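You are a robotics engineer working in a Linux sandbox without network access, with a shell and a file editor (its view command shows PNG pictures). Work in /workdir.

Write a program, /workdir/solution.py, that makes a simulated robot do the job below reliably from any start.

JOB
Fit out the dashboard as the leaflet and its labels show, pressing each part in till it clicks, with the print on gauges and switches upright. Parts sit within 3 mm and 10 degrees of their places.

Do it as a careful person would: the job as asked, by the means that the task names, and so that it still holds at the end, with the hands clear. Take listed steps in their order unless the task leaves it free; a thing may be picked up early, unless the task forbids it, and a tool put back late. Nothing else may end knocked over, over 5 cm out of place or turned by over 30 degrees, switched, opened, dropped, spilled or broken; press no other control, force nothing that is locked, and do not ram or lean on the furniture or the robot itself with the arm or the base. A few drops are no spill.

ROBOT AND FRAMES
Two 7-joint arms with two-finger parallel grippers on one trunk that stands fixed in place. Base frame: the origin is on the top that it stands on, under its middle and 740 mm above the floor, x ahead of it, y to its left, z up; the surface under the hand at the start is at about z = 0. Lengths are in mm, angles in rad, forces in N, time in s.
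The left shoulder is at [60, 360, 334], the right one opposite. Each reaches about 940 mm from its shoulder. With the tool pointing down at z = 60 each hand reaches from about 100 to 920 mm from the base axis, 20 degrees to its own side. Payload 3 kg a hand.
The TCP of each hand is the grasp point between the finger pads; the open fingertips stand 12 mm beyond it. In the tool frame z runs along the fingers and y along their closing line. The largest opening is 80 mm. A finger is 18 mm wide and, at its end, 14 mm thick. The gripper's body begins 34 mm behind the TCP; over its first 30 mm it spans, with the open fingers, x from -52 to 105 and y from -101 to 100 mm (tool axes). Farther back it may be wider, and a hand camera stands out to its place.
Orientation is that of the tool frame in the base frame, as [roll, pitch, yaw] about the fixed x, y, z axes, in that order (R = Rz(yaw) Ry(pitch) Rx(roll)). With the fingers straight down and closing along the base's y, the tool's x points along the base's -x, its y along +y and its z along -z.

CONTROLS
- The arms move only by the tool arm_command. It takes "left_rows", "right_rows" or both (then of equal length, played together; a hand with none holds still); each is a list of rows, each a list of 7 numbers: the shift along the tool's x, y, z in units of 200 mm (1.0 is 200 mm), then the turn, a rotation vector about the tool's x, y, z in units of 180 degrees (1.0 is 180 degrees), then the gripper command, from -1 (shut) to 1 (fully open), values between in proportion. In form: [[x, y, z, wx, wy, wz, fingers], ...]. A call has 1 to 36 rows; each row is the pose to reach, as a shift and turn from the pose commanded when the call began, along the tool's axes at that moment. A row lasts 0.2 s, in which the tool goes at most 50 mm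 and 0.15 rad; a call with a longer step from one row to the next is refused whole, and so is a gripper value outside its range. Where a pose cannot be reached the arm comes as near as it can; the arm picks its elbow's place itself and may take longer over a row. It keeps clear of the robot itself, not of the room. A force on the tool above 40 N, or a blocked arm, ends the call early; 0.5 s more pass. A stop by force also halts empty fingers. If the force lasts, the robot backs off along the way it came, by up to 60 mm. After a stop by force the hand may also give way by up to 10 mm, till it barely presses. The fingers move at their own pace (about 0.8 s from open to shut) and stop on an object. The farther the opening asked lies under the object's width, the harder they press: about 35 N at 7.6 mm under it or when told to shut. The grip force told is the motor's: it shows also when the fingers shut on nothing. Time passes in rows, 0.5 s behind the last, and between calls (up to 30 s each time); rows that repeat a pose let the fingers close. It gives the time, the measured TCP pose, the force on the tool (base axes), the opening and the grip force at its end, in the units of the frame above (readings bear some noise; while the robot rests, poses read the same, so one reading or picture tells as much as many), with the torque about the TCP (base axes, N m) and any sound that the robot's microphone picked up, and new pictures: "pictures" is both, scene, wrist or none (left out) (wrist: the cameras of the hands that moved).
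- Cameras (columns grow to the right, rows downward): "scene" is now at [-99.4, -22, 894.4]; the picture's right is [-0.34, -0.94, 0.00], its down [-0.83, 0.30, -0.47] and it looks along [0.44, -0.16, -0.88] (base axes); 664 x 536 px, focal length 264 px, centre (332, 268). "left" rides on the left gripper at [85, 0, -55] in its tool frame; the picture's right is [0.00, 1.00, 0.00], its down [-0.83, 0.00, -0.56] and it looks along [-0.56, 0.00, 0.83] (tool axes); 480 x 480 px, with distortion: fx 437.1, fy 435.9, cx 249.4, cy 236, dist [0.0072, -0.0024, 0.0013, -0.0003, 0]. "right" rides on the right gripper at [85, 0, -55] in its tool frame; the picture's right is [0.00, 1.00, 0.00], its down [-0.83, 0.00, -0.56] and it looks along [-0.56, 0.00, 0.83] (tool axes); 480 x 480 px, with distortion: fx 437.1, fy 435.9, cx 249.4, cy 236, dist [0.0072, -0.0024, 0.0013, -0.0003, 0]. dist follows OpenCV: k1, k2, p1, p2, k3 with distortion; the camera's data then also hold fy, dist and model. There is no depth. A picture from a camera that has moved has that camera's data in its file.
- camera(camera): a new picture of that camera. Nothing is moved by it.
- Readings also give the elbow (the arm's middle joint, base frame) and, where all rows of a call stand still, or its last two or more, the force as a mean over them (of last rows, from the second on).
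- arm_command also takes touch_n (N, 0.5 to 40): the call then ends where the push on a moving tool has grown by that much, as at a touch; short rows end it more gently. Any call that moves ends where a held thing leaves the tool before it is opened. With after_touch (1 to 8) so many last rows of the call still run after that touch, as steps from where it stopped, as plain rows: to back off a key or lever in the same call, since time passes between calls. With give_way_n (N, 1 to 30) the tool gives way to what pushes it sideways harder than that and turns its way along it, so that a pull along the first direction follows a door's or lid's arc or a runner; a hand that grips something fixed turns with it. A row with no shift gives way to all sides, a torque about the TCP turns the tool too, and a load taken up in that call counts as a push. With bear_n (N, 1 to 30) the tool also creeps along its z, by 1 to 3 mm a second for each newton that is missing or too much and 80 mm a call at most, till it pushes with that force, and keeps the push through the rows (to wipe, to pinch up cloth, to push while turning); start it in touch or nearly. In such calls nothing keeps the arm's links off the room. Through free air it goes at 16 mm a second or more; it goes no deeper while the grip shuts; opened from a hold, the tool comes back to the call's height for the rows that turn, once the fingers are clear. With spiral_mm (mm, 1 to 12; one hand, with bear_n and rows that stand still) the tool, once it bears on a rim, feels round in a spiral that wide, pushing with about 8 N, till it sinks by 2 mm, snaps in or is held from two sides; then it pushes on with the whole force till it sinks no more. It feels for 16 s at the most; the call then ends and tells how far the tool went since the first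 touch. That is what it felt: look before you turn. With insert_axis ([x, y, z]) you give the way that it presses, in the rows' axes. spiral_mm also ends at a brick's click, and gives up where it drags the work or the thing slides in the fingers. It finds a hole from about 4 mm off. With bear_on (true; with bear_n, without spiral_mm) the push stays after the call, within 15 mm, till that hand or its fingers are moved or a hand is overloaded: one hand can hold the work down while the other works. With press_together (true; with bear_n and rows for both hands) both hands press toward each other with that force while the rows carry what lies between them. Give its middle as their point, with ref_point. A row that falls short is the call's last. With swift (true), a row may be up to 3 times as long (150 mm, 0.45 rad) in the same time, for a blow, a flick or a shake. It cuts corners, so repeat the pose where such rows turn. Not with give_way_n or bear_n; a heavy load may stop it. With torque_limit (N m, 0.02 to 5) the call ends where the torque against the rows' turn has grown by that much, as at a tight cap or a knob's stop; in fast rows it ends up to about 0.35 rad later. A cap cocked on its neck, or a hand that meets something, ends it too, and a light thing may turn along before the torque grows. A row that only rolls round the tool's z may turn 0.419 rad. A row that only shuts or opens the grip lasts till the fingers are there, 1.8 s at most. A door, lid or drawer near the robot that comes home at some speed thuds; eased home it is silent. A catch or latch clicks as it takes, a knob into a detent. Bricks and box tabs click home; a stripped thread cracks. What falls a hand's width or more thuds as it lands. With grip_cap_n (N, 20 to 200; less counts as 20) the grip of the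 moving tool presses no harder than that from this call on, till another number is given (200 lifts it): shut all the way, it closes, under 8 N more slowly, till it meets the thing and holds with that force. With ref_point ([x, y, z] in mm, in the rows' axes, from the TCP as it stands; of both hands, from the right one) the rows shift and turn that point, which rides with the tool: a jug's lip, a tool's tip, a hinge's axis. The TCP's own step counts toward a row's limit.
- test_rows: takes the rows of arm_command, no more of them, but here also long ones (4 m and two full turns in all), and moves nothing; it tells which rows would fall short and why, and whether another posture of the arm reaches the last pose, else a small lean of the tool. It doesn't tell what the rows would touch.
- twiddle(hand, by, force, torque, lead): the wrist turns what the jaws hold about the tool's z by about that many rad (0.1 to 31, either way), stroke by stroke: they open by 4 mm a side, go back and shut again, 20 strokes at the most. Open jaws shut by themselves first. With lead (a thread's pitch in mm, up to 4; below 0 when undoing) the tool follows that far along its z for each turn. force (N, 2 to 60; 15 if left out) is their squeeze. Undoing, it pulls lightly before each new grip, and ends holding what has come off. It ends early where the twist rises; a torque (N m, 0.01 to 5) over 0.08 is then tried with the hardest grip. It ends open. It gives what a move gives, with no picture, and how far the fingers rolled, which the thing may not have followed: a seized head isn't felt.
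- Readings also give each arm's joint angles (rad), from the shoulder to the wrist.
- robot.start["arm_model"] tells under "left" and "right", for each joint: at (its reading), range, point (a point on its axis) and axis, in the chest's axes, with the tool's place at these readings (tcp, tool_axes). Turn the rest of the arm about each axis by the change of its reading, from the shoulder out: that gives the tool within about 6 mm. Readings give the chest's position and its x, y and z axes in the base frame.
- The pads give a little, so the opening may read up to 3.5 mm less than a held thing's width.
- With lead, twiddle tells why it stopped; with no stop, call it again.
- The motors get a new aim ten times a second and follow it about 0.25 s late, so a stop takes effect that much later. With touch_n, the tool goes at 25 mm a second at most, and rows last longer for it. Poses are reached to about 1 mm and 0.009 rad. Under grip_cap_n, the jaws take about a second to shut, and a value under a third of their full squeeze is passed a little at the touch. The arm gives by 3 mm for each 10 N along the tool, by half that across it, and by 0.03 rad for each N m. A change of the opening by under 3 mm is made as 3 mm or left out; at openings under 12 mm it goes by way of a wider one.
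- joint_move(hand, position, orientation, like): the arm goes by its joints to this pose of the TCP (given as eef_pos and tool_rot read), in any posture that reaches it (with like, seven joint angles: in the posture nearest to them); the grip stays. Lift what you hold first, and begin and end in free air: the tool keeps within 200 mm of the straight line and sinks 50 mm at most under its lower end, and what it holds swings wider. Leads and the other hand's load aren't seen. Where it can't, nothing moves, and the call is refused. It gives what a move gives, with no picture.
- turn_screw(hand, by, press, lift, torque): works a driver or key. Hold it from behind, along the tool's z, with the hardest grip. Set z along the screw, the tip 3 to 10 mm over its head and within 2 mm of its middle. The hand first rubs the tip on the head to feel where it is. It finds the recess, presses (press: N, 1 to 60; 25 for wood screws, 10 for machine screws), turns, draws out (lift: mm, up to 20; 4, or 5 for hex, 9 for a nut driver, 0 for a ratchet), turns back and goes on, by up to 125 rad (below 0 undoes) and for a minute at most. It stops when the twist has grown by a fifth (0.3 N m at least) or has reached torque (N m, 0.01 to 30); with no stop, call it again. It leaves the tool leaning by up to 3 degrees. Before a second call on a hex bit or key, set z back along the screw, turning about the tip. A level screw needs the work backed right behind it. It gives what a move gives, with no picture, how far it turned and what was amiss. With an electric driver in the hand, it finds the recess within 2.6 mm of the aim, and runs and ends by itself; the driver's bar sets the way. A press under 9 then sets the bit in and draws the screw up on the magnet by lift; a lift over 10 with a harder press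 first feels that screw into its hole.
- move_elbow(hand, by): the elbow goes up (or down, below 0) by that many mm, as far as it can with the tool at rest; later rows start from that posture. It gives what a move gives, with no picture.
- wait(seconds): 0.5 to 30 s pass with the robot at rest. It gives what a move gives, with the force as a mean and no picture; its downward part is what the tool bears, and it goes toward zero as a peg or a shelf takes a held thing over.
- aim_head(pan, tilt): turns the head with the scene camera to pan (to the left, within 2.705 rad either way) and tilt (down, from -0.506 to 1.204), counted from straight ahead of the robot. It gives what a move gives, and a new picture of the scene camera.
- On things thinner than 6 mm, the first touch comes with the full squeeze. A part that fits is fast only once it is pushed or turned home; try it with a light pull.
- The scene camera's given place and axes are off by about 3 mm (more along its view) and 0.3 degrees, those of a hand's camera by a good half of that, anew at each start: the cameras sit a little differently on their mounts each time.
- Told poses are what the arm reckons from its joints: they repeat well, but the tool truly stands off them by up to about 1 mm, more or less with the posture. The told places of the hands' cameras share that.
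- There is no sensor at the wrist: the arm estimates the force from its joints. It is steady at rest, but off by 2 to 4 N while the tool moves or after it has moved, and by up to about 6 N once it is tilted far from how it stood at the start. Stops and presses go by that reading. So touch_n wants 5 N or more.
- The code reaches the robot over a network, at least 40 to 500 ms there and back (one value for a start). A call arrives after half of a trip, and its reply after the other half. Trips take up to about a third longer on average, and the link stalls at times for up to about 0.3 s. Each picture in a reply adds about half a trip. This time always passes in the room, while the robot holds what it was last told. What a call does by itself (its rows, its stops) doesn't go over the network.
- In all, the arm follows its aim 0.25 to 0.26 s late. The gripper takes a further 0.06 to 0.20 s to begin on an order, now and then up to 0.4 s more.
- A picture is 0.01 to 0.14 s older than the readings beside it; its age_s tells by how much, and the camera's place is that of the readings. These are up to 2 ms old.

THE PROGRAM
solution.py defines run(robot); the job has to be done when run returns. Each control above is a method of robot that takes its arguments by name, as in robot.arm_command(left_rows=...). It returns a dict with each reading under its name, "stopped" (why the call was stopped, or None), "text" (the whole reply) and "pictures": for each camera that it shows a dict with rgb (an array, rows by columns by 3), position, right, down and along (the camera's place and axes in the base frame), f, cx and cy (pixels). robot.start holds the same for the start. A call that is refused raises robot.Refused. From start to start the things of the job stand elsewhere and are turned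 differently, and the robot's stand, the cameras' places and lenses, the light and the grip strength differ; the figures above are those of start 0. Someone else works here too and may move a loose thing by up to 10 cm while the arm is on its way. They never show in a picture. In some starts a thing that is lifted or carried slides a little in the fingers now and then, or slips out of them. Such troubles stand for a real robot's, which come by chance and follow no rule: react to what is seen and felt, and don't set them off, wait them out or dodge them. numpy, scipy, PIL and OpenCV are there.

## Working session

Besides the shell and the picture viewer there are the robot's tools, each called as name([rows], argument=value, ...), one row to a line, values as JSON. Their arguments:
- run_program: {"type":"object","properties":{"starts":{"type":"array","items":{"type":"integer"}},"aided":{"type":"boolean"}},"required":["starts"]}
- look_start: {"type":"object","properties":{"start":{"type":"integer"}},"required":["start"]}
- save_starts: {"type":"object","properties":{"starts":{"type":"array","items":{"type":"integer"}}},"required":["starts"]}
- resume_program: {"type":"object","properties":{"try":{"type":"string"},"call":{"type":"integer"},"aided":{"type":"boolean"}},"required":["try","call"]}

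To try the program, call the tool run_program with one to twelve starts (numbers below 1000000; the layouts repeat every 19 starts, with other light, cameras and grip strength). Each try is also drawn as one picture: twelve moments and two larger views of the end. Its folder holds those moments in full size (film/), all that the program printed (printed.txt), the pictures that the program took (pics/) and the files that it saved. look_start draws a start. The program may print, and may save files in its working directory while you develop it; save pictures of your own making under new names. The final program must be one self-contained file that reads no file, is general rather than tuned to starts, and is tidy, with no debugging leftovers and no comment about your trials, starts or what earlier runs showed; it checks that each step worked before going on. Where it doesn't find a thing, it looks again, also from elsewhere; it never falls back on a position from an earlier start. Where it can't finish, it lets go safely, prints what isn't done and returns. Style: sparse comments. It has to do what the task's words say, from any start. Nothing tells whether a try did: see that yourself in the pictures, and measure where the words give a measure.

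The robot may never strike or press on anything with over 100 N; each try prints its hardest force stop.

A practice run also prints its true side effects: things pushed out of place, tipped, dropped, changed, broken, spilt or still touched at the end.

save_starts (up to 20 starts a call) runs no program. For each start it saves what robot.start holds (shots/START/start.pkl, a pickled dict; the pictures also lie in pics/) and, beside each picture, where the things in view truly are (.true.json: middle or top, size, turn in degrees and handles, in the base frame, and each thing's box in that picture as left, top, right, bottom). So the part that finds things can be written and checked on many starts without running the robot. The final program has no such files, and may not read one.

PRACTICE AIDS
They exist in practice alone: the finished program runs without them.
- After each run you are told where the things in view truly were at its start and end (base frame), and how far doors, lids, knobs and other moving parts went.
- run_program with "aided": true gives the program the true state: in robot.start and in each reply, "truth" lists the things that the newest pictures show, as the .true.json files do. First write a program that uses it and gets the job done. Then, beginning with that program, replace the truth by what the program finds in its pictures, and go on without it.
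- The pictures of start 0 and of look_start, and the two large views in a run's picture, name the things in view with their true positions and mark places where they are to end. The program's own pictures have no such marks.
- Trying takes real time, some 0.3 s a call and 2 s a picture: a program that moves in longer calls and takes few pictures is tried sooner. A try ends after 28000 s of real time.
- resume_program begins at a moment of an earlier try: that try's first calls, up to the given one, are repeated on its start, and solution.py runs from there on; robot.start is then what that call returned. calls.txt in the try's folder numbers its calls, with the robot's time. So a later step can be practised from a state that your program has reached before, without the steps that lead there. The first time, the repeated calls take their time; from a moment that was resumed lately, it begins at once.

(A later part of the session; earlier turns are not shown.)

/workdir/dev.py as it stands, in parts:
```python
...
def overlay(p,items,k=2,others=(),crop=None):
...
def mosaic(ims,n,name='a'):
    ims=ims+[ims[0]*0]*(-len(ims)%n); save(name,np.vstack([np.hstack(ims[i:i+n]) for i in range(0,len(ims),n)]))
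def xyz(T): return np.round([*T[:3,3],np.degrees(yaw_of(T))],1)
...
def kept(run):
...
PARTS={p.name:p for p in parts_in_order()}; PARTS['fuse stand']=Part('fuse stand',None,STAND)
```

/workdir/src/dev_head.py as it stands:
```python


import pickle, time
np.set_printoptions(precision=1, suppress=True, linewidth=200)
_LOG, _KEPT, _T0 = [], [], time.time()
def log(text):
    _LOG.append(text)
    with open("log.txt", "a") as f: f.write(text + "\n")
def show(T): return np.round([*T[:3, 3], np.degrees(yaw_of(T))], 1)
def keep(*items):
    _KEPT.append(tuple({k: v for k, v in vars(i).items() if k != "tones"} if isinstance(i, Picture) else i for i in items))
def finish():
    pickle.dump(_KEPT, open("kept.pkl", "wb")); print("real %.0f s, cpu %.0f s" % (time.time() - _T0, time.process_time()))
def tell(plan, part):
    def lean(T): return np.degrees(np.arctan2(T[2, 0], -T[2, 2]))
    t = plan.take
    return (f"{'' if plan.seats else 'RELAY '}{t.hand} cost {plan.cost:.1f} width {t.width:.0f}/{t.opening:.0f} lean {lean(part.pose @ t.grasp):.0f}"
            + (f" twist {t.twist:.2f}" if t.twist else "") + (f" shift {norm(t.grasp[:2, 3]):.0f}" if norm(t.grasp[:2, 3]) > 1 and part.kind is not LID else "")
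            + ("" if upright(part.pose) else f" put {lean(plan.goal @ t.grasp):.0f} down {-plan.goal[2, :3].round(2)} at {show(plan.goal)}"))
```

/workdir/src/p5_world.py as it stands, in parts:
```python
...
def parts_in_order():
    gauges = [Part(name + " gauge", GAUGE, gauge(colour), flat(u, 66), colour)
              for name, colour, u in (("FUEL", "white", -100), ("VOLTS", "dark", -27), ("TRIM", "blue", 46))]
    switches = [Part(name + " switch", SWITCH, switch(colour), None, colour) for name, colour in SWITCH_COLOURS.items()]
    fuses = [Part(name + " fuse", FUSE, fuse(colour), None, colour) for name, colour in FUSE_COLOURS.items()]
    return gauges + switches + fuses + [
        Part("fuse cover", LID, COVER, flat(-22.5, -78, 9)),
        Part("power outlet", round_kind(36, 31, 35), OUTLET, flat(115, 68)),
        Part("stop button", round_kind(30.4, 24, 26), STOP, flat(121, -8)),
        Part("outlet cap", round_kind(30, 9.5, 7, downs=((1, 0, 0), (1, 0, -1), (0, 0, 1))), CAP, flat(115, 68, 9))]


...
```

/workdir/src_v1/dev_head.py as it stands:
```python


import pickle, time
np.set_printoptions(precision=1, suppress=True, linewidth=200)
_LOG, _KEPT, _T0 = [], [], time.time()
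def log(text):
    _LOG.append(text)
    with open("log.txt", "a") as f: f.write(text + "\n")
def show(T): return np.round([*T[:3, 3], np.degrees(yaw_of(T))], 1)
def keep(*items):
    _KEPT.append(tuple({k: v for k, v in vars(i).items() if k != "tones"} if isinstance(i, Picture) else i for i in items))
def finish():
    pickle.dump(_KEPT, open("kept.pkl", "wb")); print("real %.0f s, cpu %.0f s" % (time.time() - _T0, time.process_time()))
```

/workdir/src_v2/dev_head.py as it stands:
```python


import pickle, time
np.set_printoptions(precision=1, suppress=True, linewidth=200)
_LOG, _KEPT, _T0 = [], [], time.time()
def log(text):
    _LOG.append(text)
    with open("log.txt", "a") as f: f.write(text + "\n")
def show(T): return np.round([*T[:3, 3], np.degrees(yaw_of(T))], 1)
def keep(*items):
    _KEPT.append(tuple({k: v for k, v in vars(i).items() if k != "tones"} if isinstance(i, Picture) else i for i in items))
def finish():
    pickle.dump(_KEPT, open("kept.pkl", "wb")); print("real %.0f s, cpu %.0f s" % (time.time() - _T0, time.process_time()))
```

```bash
cd /workdir && wc -l runs/028_start*/log.txt && grep -vE "guess|drift|  see .* moved|hand [01]\.|needle|hole |push " runs/028_start12/log.txt | cut -c1-170 | uniq | head -150
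```

```text
   882 runs/028_start12/log.txt
  1734 runs/028_start5/log.txt
  2616 total
missing 
panel [ 405.7  258.7   44.9 -135.2]
FUEL gauge: t 15 call 5 left cost 3.5 width 58/74 lean -0
FUEL gauge: t 21 call 7 left cost 3.3 width 58/74 lean -0
  grip 57.4 of 58.0 off [-0.4  0.2 -1.2] 
DROP FUEL gauge
SLIP FUEL gauge at [ 820.7  418.    78.8 -123.9] call 17
  see FUEL gauge merit 1.25 at [ 841.2  405.1   -1.  -121.7] 
FUEL gauge: t 40 call 21 left cost 3.8 width 58/74 lean -0
  grip 0.0 of 58.0 off [ 0.  -0.  -0.4] 
TROUBLE the fingers missed the FUEL gauge (call 30)
  see FUEL gauge merit 1.26 at [ 804.2  344.6   -1.1 -122.6] 
FUEL gauge: t 60 call 32 left cost 3.4 width 58/74 lean -0
  grip 57.4 of 58.0 off [ 0.7 -0.1 -0.8] 
  press FUEL gauge 20 {}: top [ 0.4 -0.1  1.1] clicks True
VOLTS gauge: t 97 call 53 left cost 3.3 width 58/74 lean -0
VOLTS gauge: t 102 call 57 left cost 3.1 width 58/74 lean -0
  grip 57.4 of 58.0 off [ 0.1 -0.6 -0.2] 
  spiral 23.7 off [-1.3  0.2] clicks 0
  press VOLTS gauge 20 {}: top [0.3 0.1 1.7] clicks True
TRIM gauge: t 139 call 79 left cost 3.3 width 58/74 lean -0
TRIM gauge: t 142 call 81 left cost 3.3 width 58/74 lean -0
  grip 57.4 of 58.0 off [ 0.6  0.3 -0.3] 
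  press TRIM gauge 20 {}: top [-0.  -0.4  1.4] clicks True
NAV switch: t 177 call 104 left cost 1.3 width 42/58 lean -0
  grip 41.1 of 42.0 off [-0.3  0.2  0.5] 
  spiral 21.3 off [-0.9  0.1] clicks 0
ANCHOR switch: t 214 call 123 left cost 2.3 width 42/58 lean -0
  grip 41.1 of 42.0 off [ 0.4 -0.4  0.3] 
DROP ANCHOR switch
SLIP ANCHOR switch at [ 366.3  470.5   76.9 -129.6] call 133
  see ANCHOR switch merit 1.29 at [ 213.9  511.5    8.3 -161.6] down [ 1.   0.  -0.1] 
ANCHOR switch: t 231 call 137 RELAY left cost 29.9 width 47/63 lean -12 shift 1 put -12 down [ 1.   0.  -0.1] at [264.9 428.9   8.7  63.2]
ANCHOR switch: t 254 call 142 RELAY left cost 28.8 width 47/63 lean 36 shift 2 put 36 down [-1.   0.  -0.1] at [321.5 428.7   8.9 -58.5]
ANCHOR switch: t 270 call 146 RELAY left cost 30.3 width 47/63 lean -12 shift 1 put -12 down [ 1.   0.  -0.1] at [264.9 428.9   9.1  63.5]
ANCHOR switch: t 285 call 150 RELAY left cost 31.1 width 47/63 lean -12 put -12 down [ 1.  -0.  -0.1] at [264.9 428.9   8.5  67.4]
  grip 46.6 of 47.0 off [0.7 0.3 2.7] 
  see ANCHOR switch merit 1.36 at [262.5 429.6  10.6 100.1] down [ 1.  -0.  -0.1] 
TROUBLE the ANCHOR switch is out of reach (call 170)
  see ANCHOR switch merit 1.40 at [263.3 429.    9.7  37.1] down [ 1.   0.1 -0.1] 
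ANCHOR switch: t 372 call 173 RELAY left cost 11.9 width 47/63 lean 36 put -33 down [ 0.3  0.  -1. ] at [ 268.3  432.4    1.9 -138.6]
  grip 47.0 of 47.0 off [-2.6 -0.5  3.4] 
    refused left [-1.0, -0.03, 0.43, 2.86, 0.37, 0.9, 0.3] [-0.42, -0.16, -0.02, 2.94, 0.23, 0.93, -2.99]
  see ANCHOR switch merit 1.46 at [ 267.8  432.4    0.1 -138. ] 
ANCHOR switch: t 421 call 193 left cost 5.3 width 42/58 lean -33
  grip 41.4 of 42.0 off [0.8 0.5 0.4] 
BILGE switch: t 464 call 213 left cost 1.6 width 42/58 lean -0
  grip 41.1 of 42.0 off [-0.4  0.3  0.5] 
  spiral 20.6 off [ 0.5 -0.2] clicks 0
HORN switch: t 498 call 233 left cost 2.0 width 42/58 lean -0
  grip 41.1 of 42.0 off [-0.5 -0.2  0.3] 
DROP HORN switch
SLIP HORN switch at [ 426.3  548.2   76.9 -127. ] call 243
  see HORN switch merit 1.43 at [ 425.7  549.4    0.9 -125.2] 
HORN switch: t 518 call 247 left cost 2.3 width 42/58 lean -0
  grip 41.1 of 42.0 off [ 0.2 -0.   0.6] 
DECK switch: t 558 call 267 left cost 2.4 width 42/58 lean -0
  grip 41.1 of 42.0 off [0.5 0.7 0.2] 
DROP DECK switch
SLIP DECK switch at [ 571.4  517.8   76.4 -150.2] call 277
  see DECK switch merit 1.46 at [ 549.2  530.8    8.6 -179.2] down [-1.  -0.  -0.2] 
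DECK switch: t 576 call 281 RELAY left cost 8.7 width 47/63 lean 36 put -33 down [-0.2 -0.  -1. ] at [522.1 458.8   0.9  44. ]
  grip 46.6 of 47.0 off [-2.  -0.2  3.6] 
  see DECK switch merit 1.38 at [525.  460.4   0.9  42.8] 
DECK switch: t 617 call 298 left cost 2.9 width 42/58 lean -0
    ! arm_command stopped in row 1 (left hand): the force on the tool passed its limit at 40 N (the readings are from after the stop); the commanded pose is now the measu
  grip 41.1 of 42.0 off [-0.1 -0.2  0.1] stopped in row 1 (left hand): the force on the tool passed i
PUMP switch: t 657 call 316 left cost 3.5 width 42/58 lean 12
  grip 41.1 of 42.0 off [ 0.5 -0.2 -0.2] 
  stand ['red', 'yellow', 'tan', 'green', 'blue', 'purple']
5 A fuse: t 694 call 338 right cost 5.1 width 5/21 lean 24
  grip 4.4 of 5.0 off [-0.   0.3 -0.6] 
DROP 5 A fuse
SLIP 5 A fuse at [ 124.3  169.8   87.8 -119.9] call 351
  see 5 A fuse merit 1.23 at [ 125.8  170.4    9.3 -119.6] 
5 A fuse: t 719 call 355 right cost 5.0 width 5/21 lean 24
  LOST 5 A fuse at [ 125.8  170.4    9.3 -119.6]
  see 5 A fuse merit 1.10 at [ 102.6   88.2   17.3 -121.9] down [-0.1  1.  -0.1] 
5 A fuse: t 728 call 358 left cost 9.3 width 19/35 lean 36 shift 11 put -51 down [-0. -0. -1.] at [ 436.   398.6   53.9 -135.2]
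5 A fuse: t 743 call 364 left cost 16.5 width 19/35 lean -24 shift 12 put 62 down [-0. -0. -1.] at [ 436.   398.6   53.9 -135.2]
  LOST 5 A fuse at [ 93.6 110.5  16.9  59. ]
  see 5 A fuse merit 1.08 at [145.9 163.9  23.9 -67.9] down [ 1.  -0.1 -0.1] 
5 A fuse: t 814 call 384 left cost 13.6 width 5/16 lean 36 twist 0.11 shift 5 put -49 down [-0. -0. -1.] at [ 436.   398.6   53.9 -135.2]
  LOST 5 A fuse at [145.9 163.9  23.9 -67.9]
  see 5 A fuse merit 0.96 at [ 145.4  163.5   23.7 -143.1] down [ 1.   0.  -0.1] 
5 A fuse: t 859 call 396 left cost 13.6 width 5/26 lean -12 twist -0.11 shift 4 put 72 down [-0. -0. -1.] at [ 436.   398.6   53.9 -135.2]
5 A fuse: t 885 call 402 left cost 13.8 width 5/26 lean -12 twist -0.22 shift 4 put 72 down [-0. -0. -1.] at [ 436.   398.6   53.9 -135.2]
TROUBLE the 5 A fuse is out of reach (call 404)
  see 5 A fuse merit 1.10 at [138.8 155.2  22.8 -75.2] down [ 1.  -0.1 -0.1] 
5 A fuse: t 925 call 411 RELAY right cost 28.8 width 5/26 lean -12 twist -0.11 shift 4 put -12 down [ 1.  -0.1 -0.1] at [207.3 146.3   7.   59.6]
  LOST 5 A fuse at [138.8 155.2  22.8 -75.2]
  see 5 A fuse merit 1.11 at [138.5 154.   22.7 -59.9] down [ 0.9 -0.3 -0.1] 
TROUBLE the 5 A fuse is out of reach (call 416)
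  see 5 A fuse merit 1.10 at [ 139.2  148.2   22.5 -122.7] down [ 1.  -0.  -0.1] 
TROUBLE the 5 A fuse is out of reach (call 421)
  see 5 A fuse merit 1.08 at [ 140.   146.3   22.3 -160.4] down [ 1.   0.1 -0.1] 
5 A fuse: t 992 call 425 RELAY right cost 17.6 width 5/12 lean -0 shift 2 put -0 down [ 1.   0.1 -0.1] at [ 235.7  174.5    6.7 -160.6]
TROUBLE the 5 A fuse is out of reach (call 427)
  see 5 A fuse merit 1.11 at [132.2 142.5  21.7 -71.2] down [ 0.9 -0.3 -0.2] 
TROUBLE the 5 A fuse is out of reach (call 430)
GIVE UP 5 A fuse
3 A fuse: t 1024 call 430 right cost 8.0 width 5/21 lean -24
  grip 4.4 of 5.0 off [-0.1 -0.2  0.4] 
  spiral 6.7 off [1.5 0.4] clicks 1
10 A fuse: t 1068 call 448 right cost 14.3 width 5/26 lean 36 twist 0.22
    unlike right [0.31, 0.01, -0.36, 0.05, -0.23, 0.06, 0.3]
  grip 4.8 of 5.0 off [ 0.5 -0.8 -0.2] 
DROP 10 A fuse
SLIP 10 A fuse at [ 164.3  234.8   87.5 -111.1] call 462
  see 10 A fuse merit 1.12 at [154.9 223.3  22.8  64.6] down [ 1.  -0.  -0.2] 
TROUBLE the 10 A fuse is out of reach (call 468)
  see 10 A fuse merit 1.15 at [ 168.7  242.1   23.5 -163.2] down [ 1.   0.1 -0.1] 
10 A fuse: t 1124 call 471 left cost 17.7 width 5/26 lean 48 twist 0.11 shift 3 put -34 down [-0. -0. -1.] at [ 380.6  343.6   53.9 -135.2]
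  LOST 10 A fuse at [ 168.7  242.1   23.5 -163.2]
  see 10 A fuse merit 0.99 at [158.1 221.8  23.3 104.3] down [ 1.  -0.1 -0.1] 
TROUBLE the 10 A fuse is out of reach (call 478)
    refused left [0.92, -0.91, 1.61, 2.96, 1.81, 2.06, -1.7] [1.37, -1.41, 0.97, 2.45, 0.32, 2.19, -0.59]
  see 10 A fuse merit 1.11 at [153.7 222.   22.7  37.3] down [ 1.   0.1 -0.2] 
TROUBLE the 10 A fuse is out of reach (call 489)
  see 10 A fuse merit 1.04 at [162.  240.7  23.1 -71.1] down [ 1.  -0.1 -0.2] 
10 A fuse: t 1244 call 492 left cost 10.7 width 5/21 lean 48 shift 4 put -33 down [-0. -0. -1.] at [ 380.6  343.6   53.9 -135.2]
  LOST 10 A fuse at [162.  240.7  23.1 -71.1]
    refused left [-1.83, 0.22, 0.82, 2.22, 0.37, 0.46, -0.6] [-0.79, 0.25, 0.06, 1.86, 0.14, 1.51, 0.28]
    refused left [-1.53, 0.3, 0.72, 2.01, 0.12, 1.08, 0.01] [-0.79, 0.25, 0.06, 1.86, 0.14, 1.51, 0.28]
    refused left [-1.46, 0.33, 0.74, 1.92, 0.01, 1.33, 0.27] [-0.79, 0.25, 0.06, 1.86, 0.14, 1.51, 0.28]
    refused left [-1.4, 0.35, 0.72, 1.89, -0.04, 1.43, 0.37] [-0.79, 0.25, 0.06, 1.86, 0.14, 1.51, 0.28]
    refused left [-1.38, 0.36, 0.71, 1.87, -0.04, 1.48, 0.41] [-0.79, 0.25, 0.06, 1.86, 0.14, 1.51, 0.28]
    refused left [-1.37, 0.36, 0.71, 1.86, -0.04, 1.5, 0.42] [-0.79, 0.25, 0.06, 1.86, 0.14, 1.51, 0.28]
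  view: the left arm does not get there
    refused left [-1.36, 0.36, 0.71, 1.86, -0.05, 1.5, 0.43] [-0.6, 0.33, -0.04, 1.75, -0.04, 1.56, -0.11]
    refused left [-1.31, 0.42, 0.72, 1.79, -0.19, 1.56, 0.23] [-0.6, 0.33, -0.04, 1.75, -0.04, 1.56, -0.11]
    refused left [-1.28, 0.45, 0.72, 1.76, -0.25, 1.59, 0.15] [-0.6, 0.33, -0.04, 1.75, -0.04, 1.56, -0.11]
    refused left [-1.28, 0.48, 0.74, 1.74, -0.29, 1.62, 0.13] [-0.6, 0.33, -0.04, 1.75, -0.04, 1.56, -0.11]
    refused left [-1.26, 0.48, 0.74, 1.73, -0.3, 1.63, 0.12] [-0.6, 0.33, -0.04, 1.75, -0.04, 1.56, -0.11]
    refused left [-1.25, 0.49, 0.73, 1.73, -0.31, 1.64, 0.11] [-0.6, 0.33, -0.04, 1.75, -0.04, 1.56, -0.11]
  view: the left arm does not get there
    refused left [-1.25, 0.49, 0.73, 1.73, -0.31, 1.64, 0.11] [-0.52, 0.32, -0.02, 1.78, -0.24, 1.49, -0.47]
    refused left [-1.23, 0.5, 0.78, 1.74, -0.46, 1.62, -0.09] [-0.52, 0.32, -0.02, 1.78, -0.24, 1.49, -0.47]
    refused left [-1.21, 0.5, 0.79, 1.74, -0.51, 1.62, -0.18] [-0.52, 0.32, -0.02, 1.78, -0.24, 1.49, -0.47]
    refused left [-1.21, 0.5, 0.79, 1.75, -0.52, 1.61, -0.22] [-0.52, 0.32, -0.02, 1.78, -0.24, 1.49, -0.47]
    refused left [-1.2, 0.5, 0.78, 1.75, -0.54, 1.62, -0.24] [-0.52, 0.32, -0.02, 1.78, -0.24, 1.49, -0.47]
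    refused left [-1.19, 0.5, 0.78, 1.74, -0.54, 1.62, -0.25] [-0.52, 0.32, -0.02, 1.78, -0.24, 1.49, -0.47]
  view: the left arm does not get there
    refused left [-1.2, 0.51, 0.8, 1.75, -0.55, 1.62, -0.24] [-0.92, 0.12, 0.13, 2.07, 0.34, 1.34, 0.64]
    refused left [-1.34, 0.34, 0.74, 1.93, -0.11, 1.46, 0.37] [-0.92, 0.12, 0.13, 2.07, 0.34, 1.34, 0.64]
    refused left [-1.38, 0.24, 0.69, 2.02, 0.09, 1.38, 0.6] [-0.92, 0.12, 0.13, 2.07, 0.34, 1.34, 0.64]
    refused left [-1.4, 0.2, 0.67, 2.05, 0.19, 1.34, 0.66] [-0.92, 0.12, 0.13, 2.07, 0.34, 1.34, 0.64]
    refused left [-1.41, 0.17, 0.66, 2.06, 0.24, 1.33, 0.69] [-0.92, 0.12, 0.13, 2.07, 0.34, 1.34, 0.64]
    refused left [-1.42, 0.16, 0.65, 2.07, 0.25, 1.32, 0.7] [-0.92, 0.12, 0.13, 2.07, 0.34, 1.34, 0.64]
  view: the left arm does not get there
```

```bash
cd /workdir && cat dev.py px.py e.py t10.py; tail -5 runs/028_start12/printed.txt; tail -12 runs/028_start5/printed.txt
```

```text
import pickle, json, time, sys, glob
exec(compile(''.join(open(f).read() for f in sorted(glob.glob('/workdir/src/p*.py')))+open('/workdir/src/dev_head.py').read(),'/workdir/solution.py','exec'))
def log(t): print(t)
np.set_printoptions(precision=1,suppress=True,linewidth=200)
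def start(s): return pickle.load(open(f'/workdir/shots/{s}/start.pkl','rb'))
def save(n,rgb): cv2.imwrite('/workdir/v/'+n+'.png',np.ascontiguousarray(rgb[:,:,::-1]) if rgb.ndim==3 else rgb)
def tool_of(d):
    R=np.column_stack([d['right'],d['down'],d['along']])@inv(np.column_stack([[0,1,0],[-0.8307,0,-0.5567],[-0.5567,0,0.8307]]))
    T=np.eye(4); T[:3,:3]=Rotation.from_matrix(R).as_matrix(); T[:3,3]=np.array(d['position'])-T[:3,:3]@(85,0,-55); return T
def pic_of(d,opening=80,bench=None):
    b=bench_colour(d['rgb'])[0] if bench is None else bench
    p=Picture(d,b); p.rgb=d['rgb']
    if 'dist' in d:
        for c in finger_outlines(opening): p.hide(carry(tool_of(d),c))
    return p
def overlay(p,items,k=2,others=(),crop=None):
    im=cv2.resize(p.rgb,None,fx=k,fy=k,interpolation=cv2.INTER_CUBIC); al=[]
    for shape,T in items:
        _,px,_,_=p.edges(shape,T,others); al.append(px)
        for x,y in px: cv2.circle(im,(int(((x+.5)*k-.5)*16),int(((y+.5)*k-.5)*16)),14,(255,0,255),-1,cv2.LINE_AA,4)
    if crop:
        c=(p.project(carry(items[0][1],items[0][0].middle))*k).astype(int); im=np.pad(im,((crop*2,)*2,(crop*2,)*2,(0,0))); c=np.clip(c,-crop,np.array(p.clear.shape[::-1])*k+crop)+crop*2
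        im=im[c[1]-crop:c[1]+crop,c[0]-crop:c[0]+crop]
    return im
def mosaic(ims,n,name='a'):
    ims=ims+[ims[0]*0]*(-len(ims)%n); save(name,np.vstack([np.hstack(ims[i:i+n]) for i in range(0,len(ims),n)]))
def xyz(T): return np.round([*T[:3,3],np.degrees(yaw_of(T))],1)
class Fake:
    class Refused(Exception): pass
    def __init__(s,st): s.start=st
def truth(s):
    d={}
    for f in glob.glob(f'/workdir/shots/{s}/pics/*.true.json'):
        for t in json.load(open(f)).get('things',[]): d[(t['name'],tuple(t['centre']))]=t
    return list(d.values())
def kept(run):
    K=pickle.load(open(glob.glob(f'/workdir/runs/{run}*/kept.pkl')[0],'rb')); out=[]
    for k in K:
        k=list(k)
        for i,x in enumerate(k):
            if isinstance(x,dict) and 'rgb' in x:
                p=Picture.__new__(Picture); p.__dict__.update(x)
                b=x.get('bench'); b=(bench_colour(x['rgb']) or [np.array(COLOURS['bench'])])[0] if b is None else b
                p.tones=tone(cv2.GaussianBlur((x['rgb']/b*COLOURS['bench']).astype(np.float32),(0,0),0.6)); k[i]=p
        out.append(k)
    return out
PARTS={p.name:p for p in parts_in_order()}; PARTS['fuse stand']=Part('fuse stand',None,STAND)
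def st(b,h,tag):
    r=b.readings; print(tag,r[h+'_eef_pos'],'F',r[h+'_contact_force'],'M',r[h+'_moment'],'o',r[h+'_opening'],'clicks',b.clicks,(r.get('stopped') or '')[30:110])
def sub(f,a,b,n=1):
    f='/workdir/src/'+f; s=open(f).read(); assert s.count(a)>=1,(f,a); open(f,'w').write(s.replace(a,b) if n==0 else s.replace(a,b,n))
def cut(f,a,b,new):
    f='/workdir/src/'+f; s=open(f).read(); i=s.index(a); j=s.index(b,i) if b else len(s); open(f,'w').write(s[:i]+new+s[j:])
from dev import *
class F(Fake):
    def camera(s,camera): return s.start
def setup(s):
    j=Job(F(start(s))); w=j.world; w.survey(w.find_panel())
    for k,u in enumerate(COLUMNS): w.of_kind(SWITCH)[k].rim=flat(u,-8); w.of_kind(FUSE)[k].rim=flat(u,-78,9); f=w.of_kind(FUSE)[k]; f.slot=STAND_SLOTS[k]; f.pose=None if w.stand.pose is None else w.stand.pose@f.slot
    for p in w.parts:
        if p.pose is None: continue
        if p.kind is SWITCH and abs(wrap(yaw_of(p.pose)-yaw_of(w.panel)))>1.57: p.pose=p.pose@flat(0,0,0,np.pi)
        if p.kind is GAUGE: p.pose=flat(*p.pose[:3,3],yaw_of(w.panel))
    return j,w
def seat(w,p): p.pose=p.slot=None; p.seat=raised(p.rim,-p.kind.depth); w.rebuild()
def short(plan,p):
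    t=plan.take; T=p.pose@t.grasp
    return ' %s%s%d%s%s:%.0f'%('' if plan.seats else 'R',t.hand[0],np.round(np.degrees(np.arcsin(T[2,0]))),'t%.1f'%t.twist if t.twist else '','s%.0f'%norm(t.grasp[:2,3]) if norm(t.grasp[:2,3])>1 and p.kind is not LID else '',plan.cost)
if __name__=='__main__':
  for s in map(int,sys.argv[1:]):
    j,w=setup(s); line=''
    if s%19==12: w.place(w.stand,flat(116.6,156.1,0,np.radians(-120.2)))
    for p in w.parts:
        t=time.time()
        if p.pose is None: line+=' [?]'; continue
        for x,y,a in ((102.5,-247.2,-68.3),(125,-255,-58.8),(111,-223,-56)):
            if p.kind is SWITCH and norm(p.pose[:2,3]-(x,y))<12: p.pose=flat(x,y,0,np.radians(a))
        plan=j.planner.plan(p)
        line+=short(plan,p) if plan else ' [X %s %s]'%(p.name,xyz(p.pose))
        if time.time()-t>4: line+='(%.0fs)'%(time.time()-t)
        seat(w,p)
    print(s,line,flush=True)
            ~~~~~~~~~~~~^^^^^^^^^^^^^^^^^^^^^^^^
  File "solution.py", line 1292, in turn_up
    tilt = np.arccos(min((better @ there[2, :3]).max(), 1))
                          ~~~~~~~^~~~~~~~~~~~~~
ValueError: matmul: Input operand 1 has a mismatch in its core dimension 0, with gufunc signature (n?,k),(k,m?)->(n?,m?) (size 3 is different from 0)
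real 8967 s, cpu 7079 s
Not done: ANCHOR switch, HORN switch, PUMP switch, 5 A fuse, 15 A fuse, 20 A fuse, outlet cap
```

```bash
cd /workdir && ls runs/028_start12 runs/028_start5 && cat > t25.py <<'E'
from dev import *
import sys
run=sys.argv[1]
K=kept(run)
ims=[];seen={}
for i,k in enumerate(K):
    if k[0]=='see' and 'fuse' in k[1] and k[1] not in('fuse stand','fuse cover') or k[0]=='see' and k[1] in ('outlet cap','power outlet','stop button','fuse cover'):
        seen[k[1]]=seen.get(k[1],0)+1
        if seen[k[1]]<=2:
            print(i,k[1],xyz(k[3]),round(k[4],2))
            im=overlay(k[2],[(PARTS[k[1]].shape,k[3])],1)
            cv2.putText(im,f'{i} {k[1]}',(5,15),0,0.5,(255,255,0),1); ims.append(im)
mosaic(ims[:12],4)
E
python t25.py 028_start12
```

```text
runs/028_start12:
calls.txt
film
film.png
kept.pkl
log.txt
pics
printed.txt
solution.py

runs/028_start5:
calls.txt
film
film.png
kept.pkl
log.txt
pics
printed.txt
solution.py
29 5 A fuse [ 125.8  170.4    9.3 -119.6] 1.22
31 5 A fuse [ 102.6   88.2   17.3 -121.9] 1.1
47 10 A fuse [154.9 223.3  22.8  64.6] 1.12
48 10 A fuse [ 168.7  242.1   23.5 -163.2] 1.15
58 15 A fuse [ 113.   153.9   23.3 -122.6] 1.02
59 15 A fuse [110.5 152.9  23.7 -77.3] 1.12
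82 30 A fuse [ 119.4  134.7    9.2 -113.4] 1.15
87 power outlet [326.4  18.4  11.6 -54.6] 1.4
88 power outlet [326.9  17.6  10.4 -57.3] 1.39
92 stop button [ 278.  -113.6   -1.1 -135.2] 1.4
94 outlet cap [217.2 -10.9   5.9 -85.9] 1.38
95 outlet cap [214.5 -17.5  -3.6 -75.2] 1.36
```

View /workdir/v/a.png

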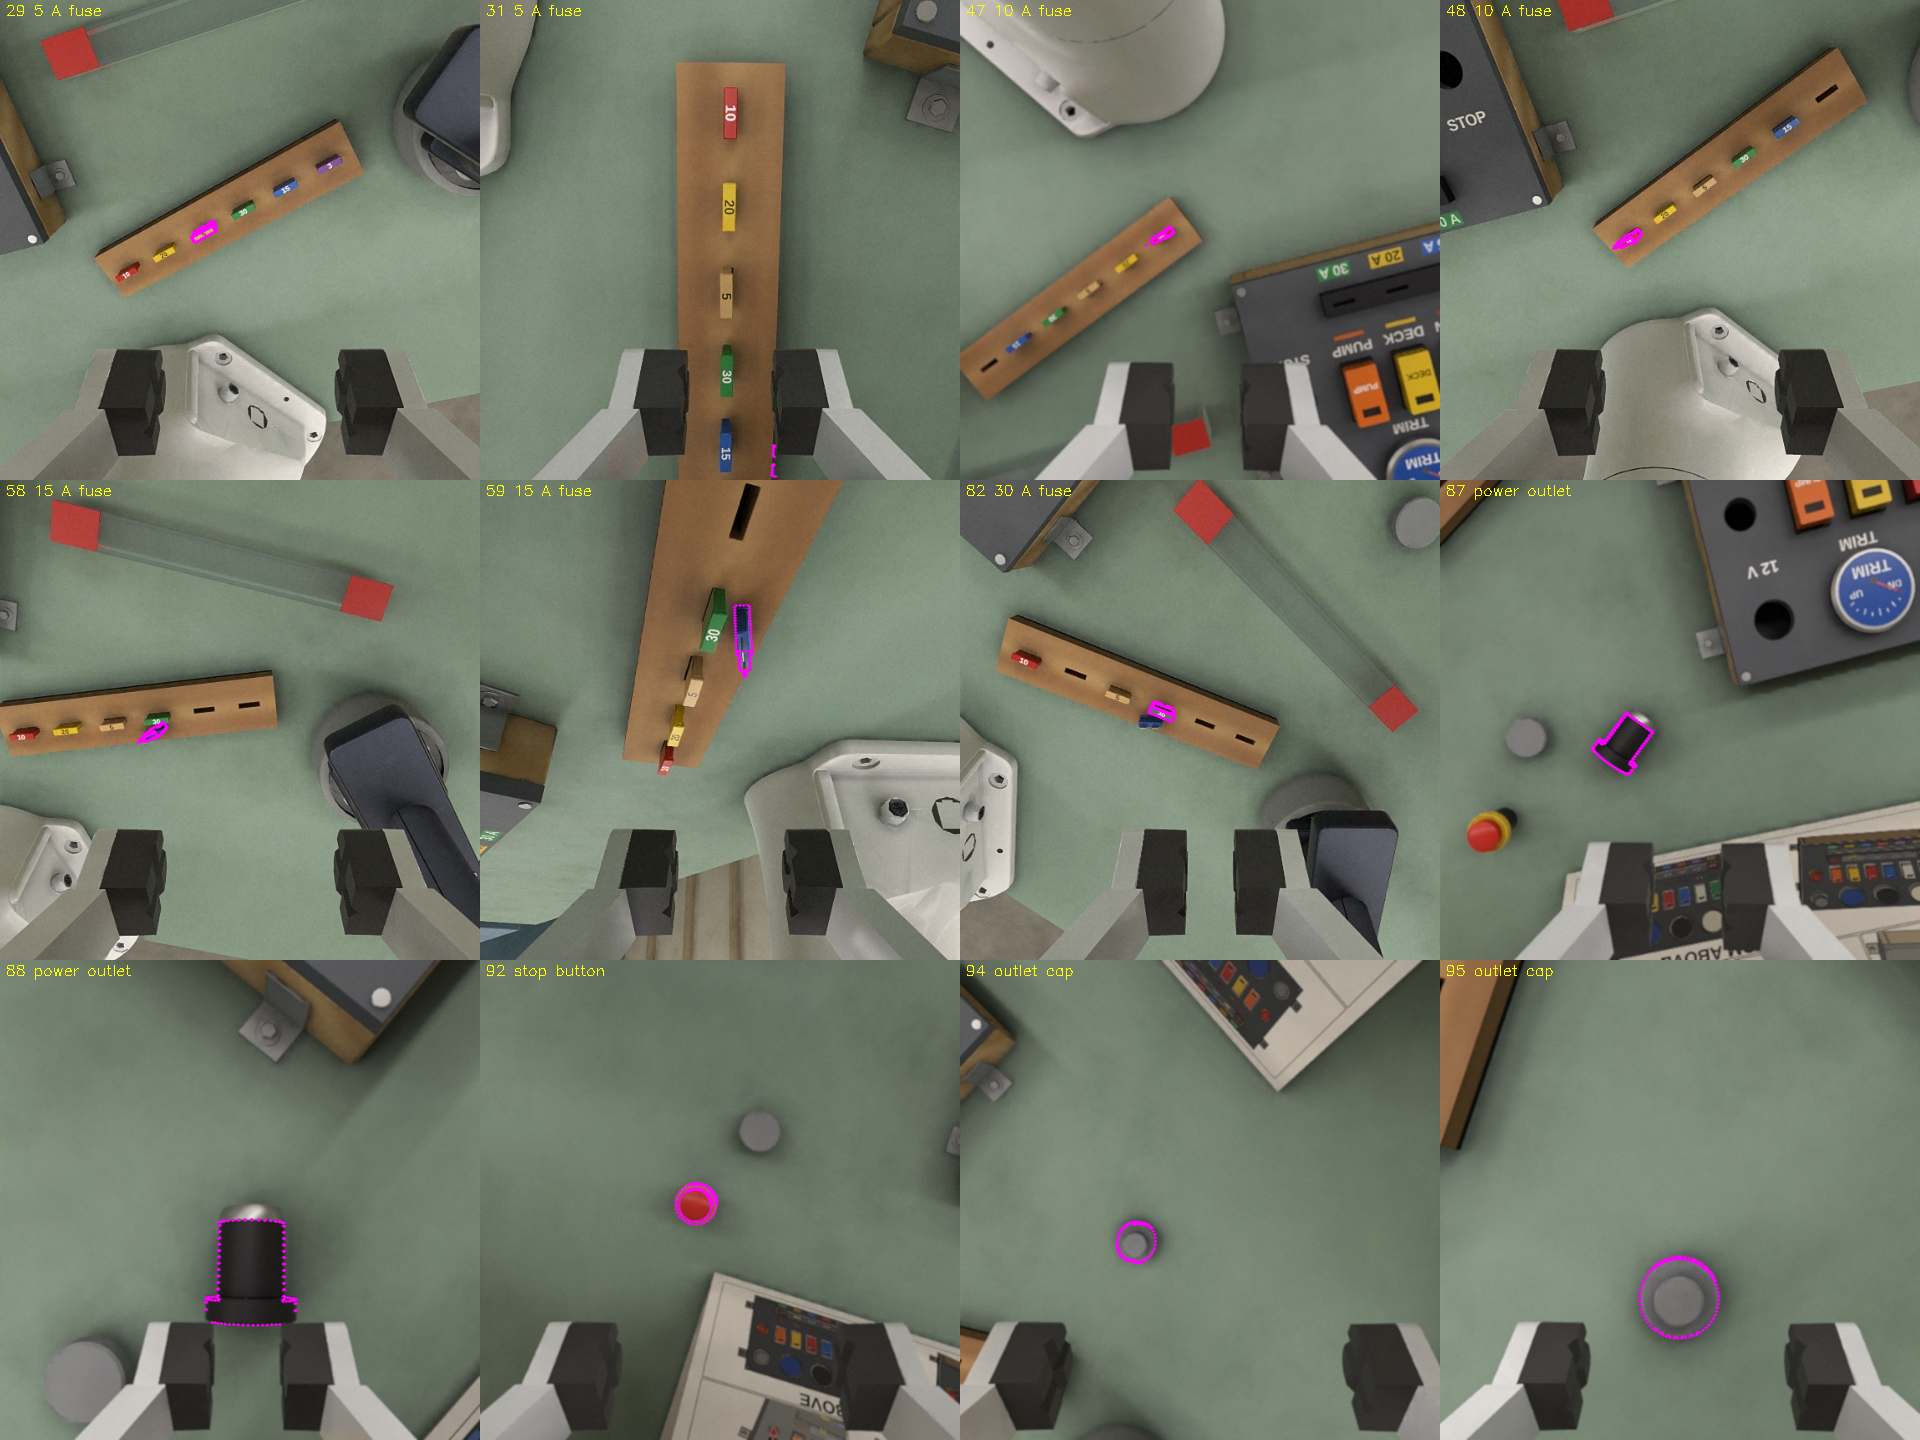

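```bash
cd /workdir && for d in runs/0[01]*_start* runs/02[0-7]*_start*; do f=$d/log.txt; [ -f $f ] || f=$d/printed.txt; if grep -qE "SLIP|SLID" $f 2>/dev/null; then echo "== $d"; grep -E -A4 "SLIP" $f | grep -E "SLIP|see" | cut -c1-130 | head -6; grep SLID $f | cut -c1-160 | head -3; fi; done; ls runs | wc -l; ls runs | tr '\n' ' '
```

```text
== runs/022_start38
SLIP VOLTS gauge at [365.2 -51.   78.  -33.2] call 36 from [   0.    0.   38. -120.]
  see TRIM gauge like 0.89 found 0.84 at [261.4 -10.4  -2.3 -45.1] moved 1.7
  see NAV switch like 0.77 found 0.83 at [ 310.3 -128.4    0.8  -73.4] moved 0.6
  see BILGE switch like 0.91 found 0.86 at [235.4 -98.1  -0.2 -38.8] moved 0.3
== runs/022_start39
SLIP fuse cover at [ 711.7 -557.    78.2  -61.8] call 345 from [42. -0. 24. -0.]
  see outlet cap like 0.93 found 0.89 at [ 776.8 -452.     0.8  -44.8] moved 2.0
  see fuse cover like 0.92 found 1.00 at [ 720.1 -572.9    0.1  -62.4] 
  hand 0.43 [0.9 0.2 1.8] [ 0.2  0.4 -0.1] slid 0.72 [-1.6 -0.2  4.3] [ 1.5 -0.9 -0.3] width 40.7 SLID
== runs/022_start44
  hand 0.62 [0.1 0.8 0.1] [ 0.2  0.1 -0.1] slid 0.78 [0.  0.5 0.1] [ 0.6  0.7 -0.6] width 4.6 SLID
  hand 0.54 [-0.1  0.9  0.3] [ 0.1  0.  -0.2] slid 0.69 [-0.5  1.1  0.7] [ 0.5 -0.3 -0.9] width 4.1 SLID
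== runs/022_start48
  hand 0.23 [-0.5  0.1 -0.2] [-0.   0.2 -0. ] slid 0.60 [0.7 0.2 5.8] [-0.  -7.6 -0. ] width 29.5 SLID
== runs/022_start51
  hand 0.21 [ 0.   0.3 -0.2] [-0.   0.   0.1] slid 0.51 [ 1.1 -0.3 -6.7] [ 0.6 10.4 -0.5] width 23.6 SLID
== runs/022_start56
SLIP FUEL gauge at [183.7  59.8  78.9 -28. ] call 19 from [  0.   0.  38. -60.]
  see TRIM gauge like 0.92 found 0.92 at [301.9  62.8  -1.6 -44.9] moved 2.3
  see DECK switch like 0.91 found 0.80 at [266.1 -11.9   0.4 -64.1] moved 0.6
  see FUEL gauge like 0.94 found 0.91 at [198.3  62.1  -0.6 -44.9] 
  hand 0.54 [0.4 0.  2.1] [-0.4 -0.2  0.3] slid 0.70 [-0.8 -0.2  3.2] [-1.   0.3  0.7] width 41.0 SLID
  hand 0.66 [-0.4  0.2  0.4] [-0.   0.1  0. ] slid 0.85 [0.8 0.2 1.9] [-0.1 -8.1 -0. ] width 21.6 SLID
  hand 0.57 [0.5 0.8 0.7] [ 0.5  0.1 -0.2] slid 0.75 [0.9 1.  0.7] [ 1.3 -0.4 -0.8] width 40.7 SLID
== runs/025_start47
  hand 0.45 [ 1.3 -0.4  0.9] [ 0.1  0.4 -0.1] slid 0.73 [-1.1 -0.4  2.5] [ 0.3  8.3 -0.1] width 40.9 SLID
  hand 0.63 [1.  0.2 0.2] [-0.   0.2  0. ] slid 0.78 [ 2.4  0.1 -0.3] [ 0.1 -1.9  0.1] width 4.6 SLID
  hand 0.54 [-0.4  0.4 -0.5] [-0.2 -0.1 -0. ] slid 0.70 [ 1.   0.3 -1.8] [-1.  -2.1 -0.2] width 4.3 SLID
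== runs/025_start50
  hand 0.67 [-0.  -0.4 -0.6] [0.1 0.4 0.1] slid 0.89 [ 2.  -0.8 -2.7] [-0.7  1.5  0.7] width 4.5 SLID
== runs/025_start53
SLIP VOLTS gauge at [339.2 -52.   77.5 -55.2] call 39
  see TRIM gauge merit 1.39 at [305.5  63.   -1.6 -46.1] moved 3.0
  see NAV switch merit 1.27 at [ 300.9 -162.3    0.7  -43.3] moved 0.8
  see BILGE switch merit 1.41 at [247.3 -79.5   0.8 -33.6] moved 1.1
  see DECK switch merit 1.26 at [228.7 -10.5   0.6 -80.4] moved 1.3
== runs/025_start55
  hand 0.29 [-0.4  0.5 -0.8] [ 0.1 -0.  -0.1] slid 0.47 [-0.4  1.6 -1.2] [ 1.6  0.  -1.2] width 43.7 SLID
== runs/025_start56
  hand 0.54 [0.9 0.  0.3] [-0.1  0.2 -0. ] slid 0.69 [ 2.1  0.1 -0.3] [-0.2 -0.7 -0.1] width 4.3 SLID
49
002_start1 003_start0 004_start0 005_start0 006_start0 007_start0 008_start0 009_start0 011_start30 011_start4 011_start7 012_start7 013_start0 014_start0 015_start1 015_start2 015_start3 015_start5 016_start5 017_start5 018_start2 019_start12 019_start9 020_start9 021_start9 022_start38 022_start39 022_start42 022_start44 022_start47 022_start48 022_start50 022_start51 022_start53 022_start54 022_start55 022_start56 023_start38 024_start38 025_start47 025_start50 025_start51 025_start53 025_start55 025_start56 026_start50 027_start50 028_start12 028_start5 
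```

```bash
cd /workdir && grep -nvE "guess|drift|  see .* moved|needle|hole |push |refused|view:" runs/028_start5/log.txt | grep -A14 -E "DROP (ANCHOR|PUMP|outlet cap|power|stop|fuse cover)" | cut -c1-190 | head -90
```

```text
90:DROP ANCHOR switch
91:SLIP ANCHOR switch at [ 247.6 -175.7   77.9  -44.9] call 156
98:  see ANCHOR switch merit 1.35 at [ 237.7 -155.2   10.5  -60.3] down [-1.  -0.  -0.1] 
99:ANCHOR switch: t 255 call 160 RELAY left cost 21.0 width 47/54 lean -12 shift 2 put -12 down [-1.  -0.  -0.1] at [419.9 -75.3  10.4 -60.2]
108:  grip 46.6 of 47.0 off [0.9 0.4 3.1] 
109:  hand 0.76 [-1.2 -0.6 -0.4] [ 0.2  0.  -0.2] slid 0.92 [-0.1 -0.4 -0.9] [0.5 4.8 0.4] width 46.6 SLID
118:  see ANCHOR switch merit 1.41 at [418.5 -76.5   9.8 -45.5] down [-1.   0.  -0.1] 
119:ANCHOR switch: t 318 call 178 RELAY left cost 7.2 width 47/63 lean -24 shift 2 put 48 down [-0.2  0.  -1. ] at [422.6 -72.6   1.9  45.4]
127:  grip 46.2 of 47.0 off [0.9 0.2 0.6] 
128:  hand 1.00 [ 0.3 -1.  -1.3] [-0.1  0.3 -0.1] slid 1.00 [ 1.4 -1.2 -2.9] [-0.2 -3.   0. ] width 46.2
130:  see ANCHOR switch merit 1.45 at [423.  -71.5   0.3  45.5] 
131:ANCHOR switch: t 367 call 197 left cost 1.6 width 42/58 lean -0
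133:  grip 40.8 of 42.0 off [-0.2 -0.1 -0.3] 
134:    ! joint_move stopped (left hand): the held thing left the tool; the commanded pose is now the measured one
135:SLIP ANCHOR switch at [ 403.  -252.8  112.7  -40.3] call 207
--
499:DROP PUMP switch
500:SLIP PUMP switch at [ 210.4 -103.2   77.6  -57.6] call 597
538:  see PUMP switch merit 1.31 at [373.3 -13.4   8.8 130.2] down [-1.   0.  -0.1] 
539:PUMP switch: t 1178 call 613 RELAY left cost 10.2 width 47/63 lean 36 shift 2 put -33 down [-0.2  0.  -1. ] at [416.7 -72.1   2.3 135.6]
547:  grip 46.2 of 47.0 off [-0.7  0.4  1.5] 
548:  hand 0.56 [ 0.8 -0.3  0.3] [0.  0.4 0. ] slid 0.53 [ 0.9 -0.4  0.5] [0.1 2.  0.1] width 46.2
557:  see PUMP switch merit 1.39 at [418.1 -72.9   0.6 134.7] 
558:PUMP switch: t 1220 call 630 right cost 2.5 width 42/58 lean -0
560:  grip 40.8 of 42.0 off [-0.2 -0.5  0.9] 
561:  hand 0.74 [0.  0.8 0. ] [-0.1  0.3 -0. ] slid 0.72 [-0.   0.8  0. ] [-0.1  0.4 -0.1] width 40.8
562:    ! arm_command stopped in row 4 (right hand): the held thing left the tool; the commanded pose is now the measured one
563:SLIP PUMP switch at [ 495.9 -360.2   54.3  -44.7] call 645
582:  see PUMP switch merit 1.19 at [ 493.  -360.6   44.9  -46.4] 
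583:PUMP switch: t 1260 call 649 right cost 1.6 width 42/58 lean -0
584:  LOST PUMP switch at [ 493.  -360.6   44.9  -46.4]
--
1452:DROP outlet cap
1453:SLIP outlet cap at [ 771.  -480.    79.5  -45.8] call 1116
1467:  see outlet cap merit 1.24 at [ 644.6 -496.5   15.5  -89.8] down [ 0.9  0.3 -0.1] 
1468:TROUBLE the outlet cap is out of reach (call 1120)
1475:  see 5 A fuse merit 0.95 at [ 697.2 -581.7   19.   156. ] down [ 0.9 -0.1 -0.4] 
1480:  see outlet cap merit 1.30 at [ 651.9 -495.8   -0.3  -74.9] 
1481:outlet cap: t 3212 call 1122 right cost 2.0 width 30/46 lean -0
1483:  grip 28.6 of 30.0 off [ 0.2 -0.  -0.8] 
1484:  hand 0.80 [ 0.4 -0.2  1.1] [-0.  -0.3  0. ] slid 0.81 [-2.1 -0.3  3.3] [ 0.2 -0.8 -0.1] width 28.6
1488:  press outlet cap 20 {}: top [ 0.3 -0.1  8.2] clicks False
1489:  press outlet cap 30 {}: top [ 0.7 -0.2  8.3] clicks False
1490:  press outlet cap 30 {'spiral_mm': 2}: top [0.3 0.7 8.3] clicks False
1491:TROUBLE the outlet cap did not click (call 1149)
1507:  see 20 A fuse merit 1.02 at [ 598.  -494.9   22.9  167.8] down [ 1.  -0.1 -0.1] 
1518:  see outlet cap merit 1.15 at [ 582.1 -328.    50.7  -45.5] 
```

```bash
cd /workdir && sed -n 135,260p runs/028_start5/log.txt | grep -vE "guess|drift|  see .* moved|needle|refused|view:" | cut -c1-170 | head -30; sed -n 200,208p runs/028_start5/calls.txt | cut -c1-200; ls runs/028_start5/pics | head -30 | tr '\n' ' '; grep -l "left the tool" runs/*/*.txt
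```

```text
SLIP ANCHOR switch at [ 403.  -252.8  112.7  -40.3] call 207
    ! arm_command heard: thud
  see ANCHOR switch merit 1.18 at [ 572.9 -325.1   61.2 -172.6] down [ 0.   0.9 -0.4] 
ANCHOR switch: t 394 call 211 RELAY right cost 1.5 width 24/40 lean 56 put -12 down [ 0.  0. -1.] at [ 674.9 -329.3   -0.  -134.7]
  LOST ANCHOR switch at [ 572.9 -325.1   61.2 -172.6]
  see ANCHOR switch merit 0.99 at [ 479.4 -322.5   62.1    5.6] down [ 0.  -0.9 -0.3] 
ANCHOR switch: t 418 call 215 RELAY right cost 4.8 width 24/40 lean 48 put -24 down [ 0.  0. -1.] at [ 336.  -443.2    0.2  132.8]
  LOST ANCHOR switch at [ 479.4 -322.5   62.1    5.6]
  see ANCHOR switch merit 1.07 at [ 543.7 -336.2   61.6   95.7] down [ 0.  -0.9 -0.3] 
ANCHOR switch: t 442 call 218 RELAY right cost 3.6 width 24/40 lean 48 put -24 down [ 0. -0. -1.] at [ 674.8 -329.4    0.    43.9]
  LOST ANCHOR switch at [ 543.7 -336.2   61.6   95.7]
  see ANCHOR switch merit 1.11 at [ 394.1 -256.4   53.3  159. ] down [ 1.  -0.1 -0.2] 
TROUBLE the ANCHOR switch is out of reach (call 221)
ANCHOR switch: t 520 call 227 RELAY right cost 24.6 width 42/63 lean 64 twist -0.42 shift 6
TROUBLE the right arm does not get there (call 259)
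ANCHOR switch: t 576 call 259 RELAY right cost 24.0 width 42/63 lean 64 twist -0.42 shift 6
TROUBLE the right arm does not get there (call 289)
ANCHOR switch: t 599 call 289 RELAY right cost 24.0 width 42/63 lean 64 twist -0.42 shift 6
TROUBLE the right arm does not get there (call 319)
ANCHOR switch: t 622 call 319 RELAY right cost 24.0 width 42/63 lean 64 twist -0.42 shift 6
TROUBLE the right arm does not get there (call 349)
ANCHOR switch: t 646 call 349 RELAY right cost 24.0 width 42/63 lean 64 twist -0.42 shift 6
TROUBLE the right arm does not get there (call 379)
ANCHOR switch: t 669 call 379 RELAY right cost 24.0 width 42/63 lean 64 twist -0.42 shift 6
TROUBLE the right arm does not get there (call 409)
GIVE UP ANCHOR switch
BILGE switch: t 693 call 409 left cost 1.7 width 42/58 lean -0
  grip 40.8 of 42.0 off [-0.3  0.3 -0.2] 
  hand 0.75 [-0.5 -0.5 -0. ] [ 0.  -0.2  0. ] slid 0.76 [-0.7 -0.5  0.1] [ 0.1 -0.2  0.1] width 40.8
  hole 0.85 [-0.1  1.1 -0.3] aim [ 0.1 -1.1  3. ] in 21.0 of 22.0 clicks 0
200 378.4 s test_rows
201 380.2 s arm_command
202 381.9 s arm_command
203 383.3 s arm_command
204 384.5 s arm_command
205 385.6 s arm_command
206 387.5 s joint_move
207 389.5 s joint_move
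208 390.8 s arm_command
000_left.json 000_left.png 000_right.json 000_right.png 000_scene.json 000_scene.png 001_scene.json 001_scene.png 006_right.json 006_right.png 010_right.json 010_right.png 013_right.json 013_right.png 028_right.json 028_right.png 032_right.json 032_right.png 042_right.json 042_right.png 059_right.json 059_right.png 061_right.json 061_right.png 075_right.json 075_right.png 079_right.json 079_right.png 088_right.json 088_right.png runs/005_start0/printed.txt
runs/015_start3/log.txt
runs/022_start38/log.txt
runs/022_start39/log.txt
runs/022_start56/log.txt
runs/025_start53/log.txt
runs/028_start5/log.txt
```

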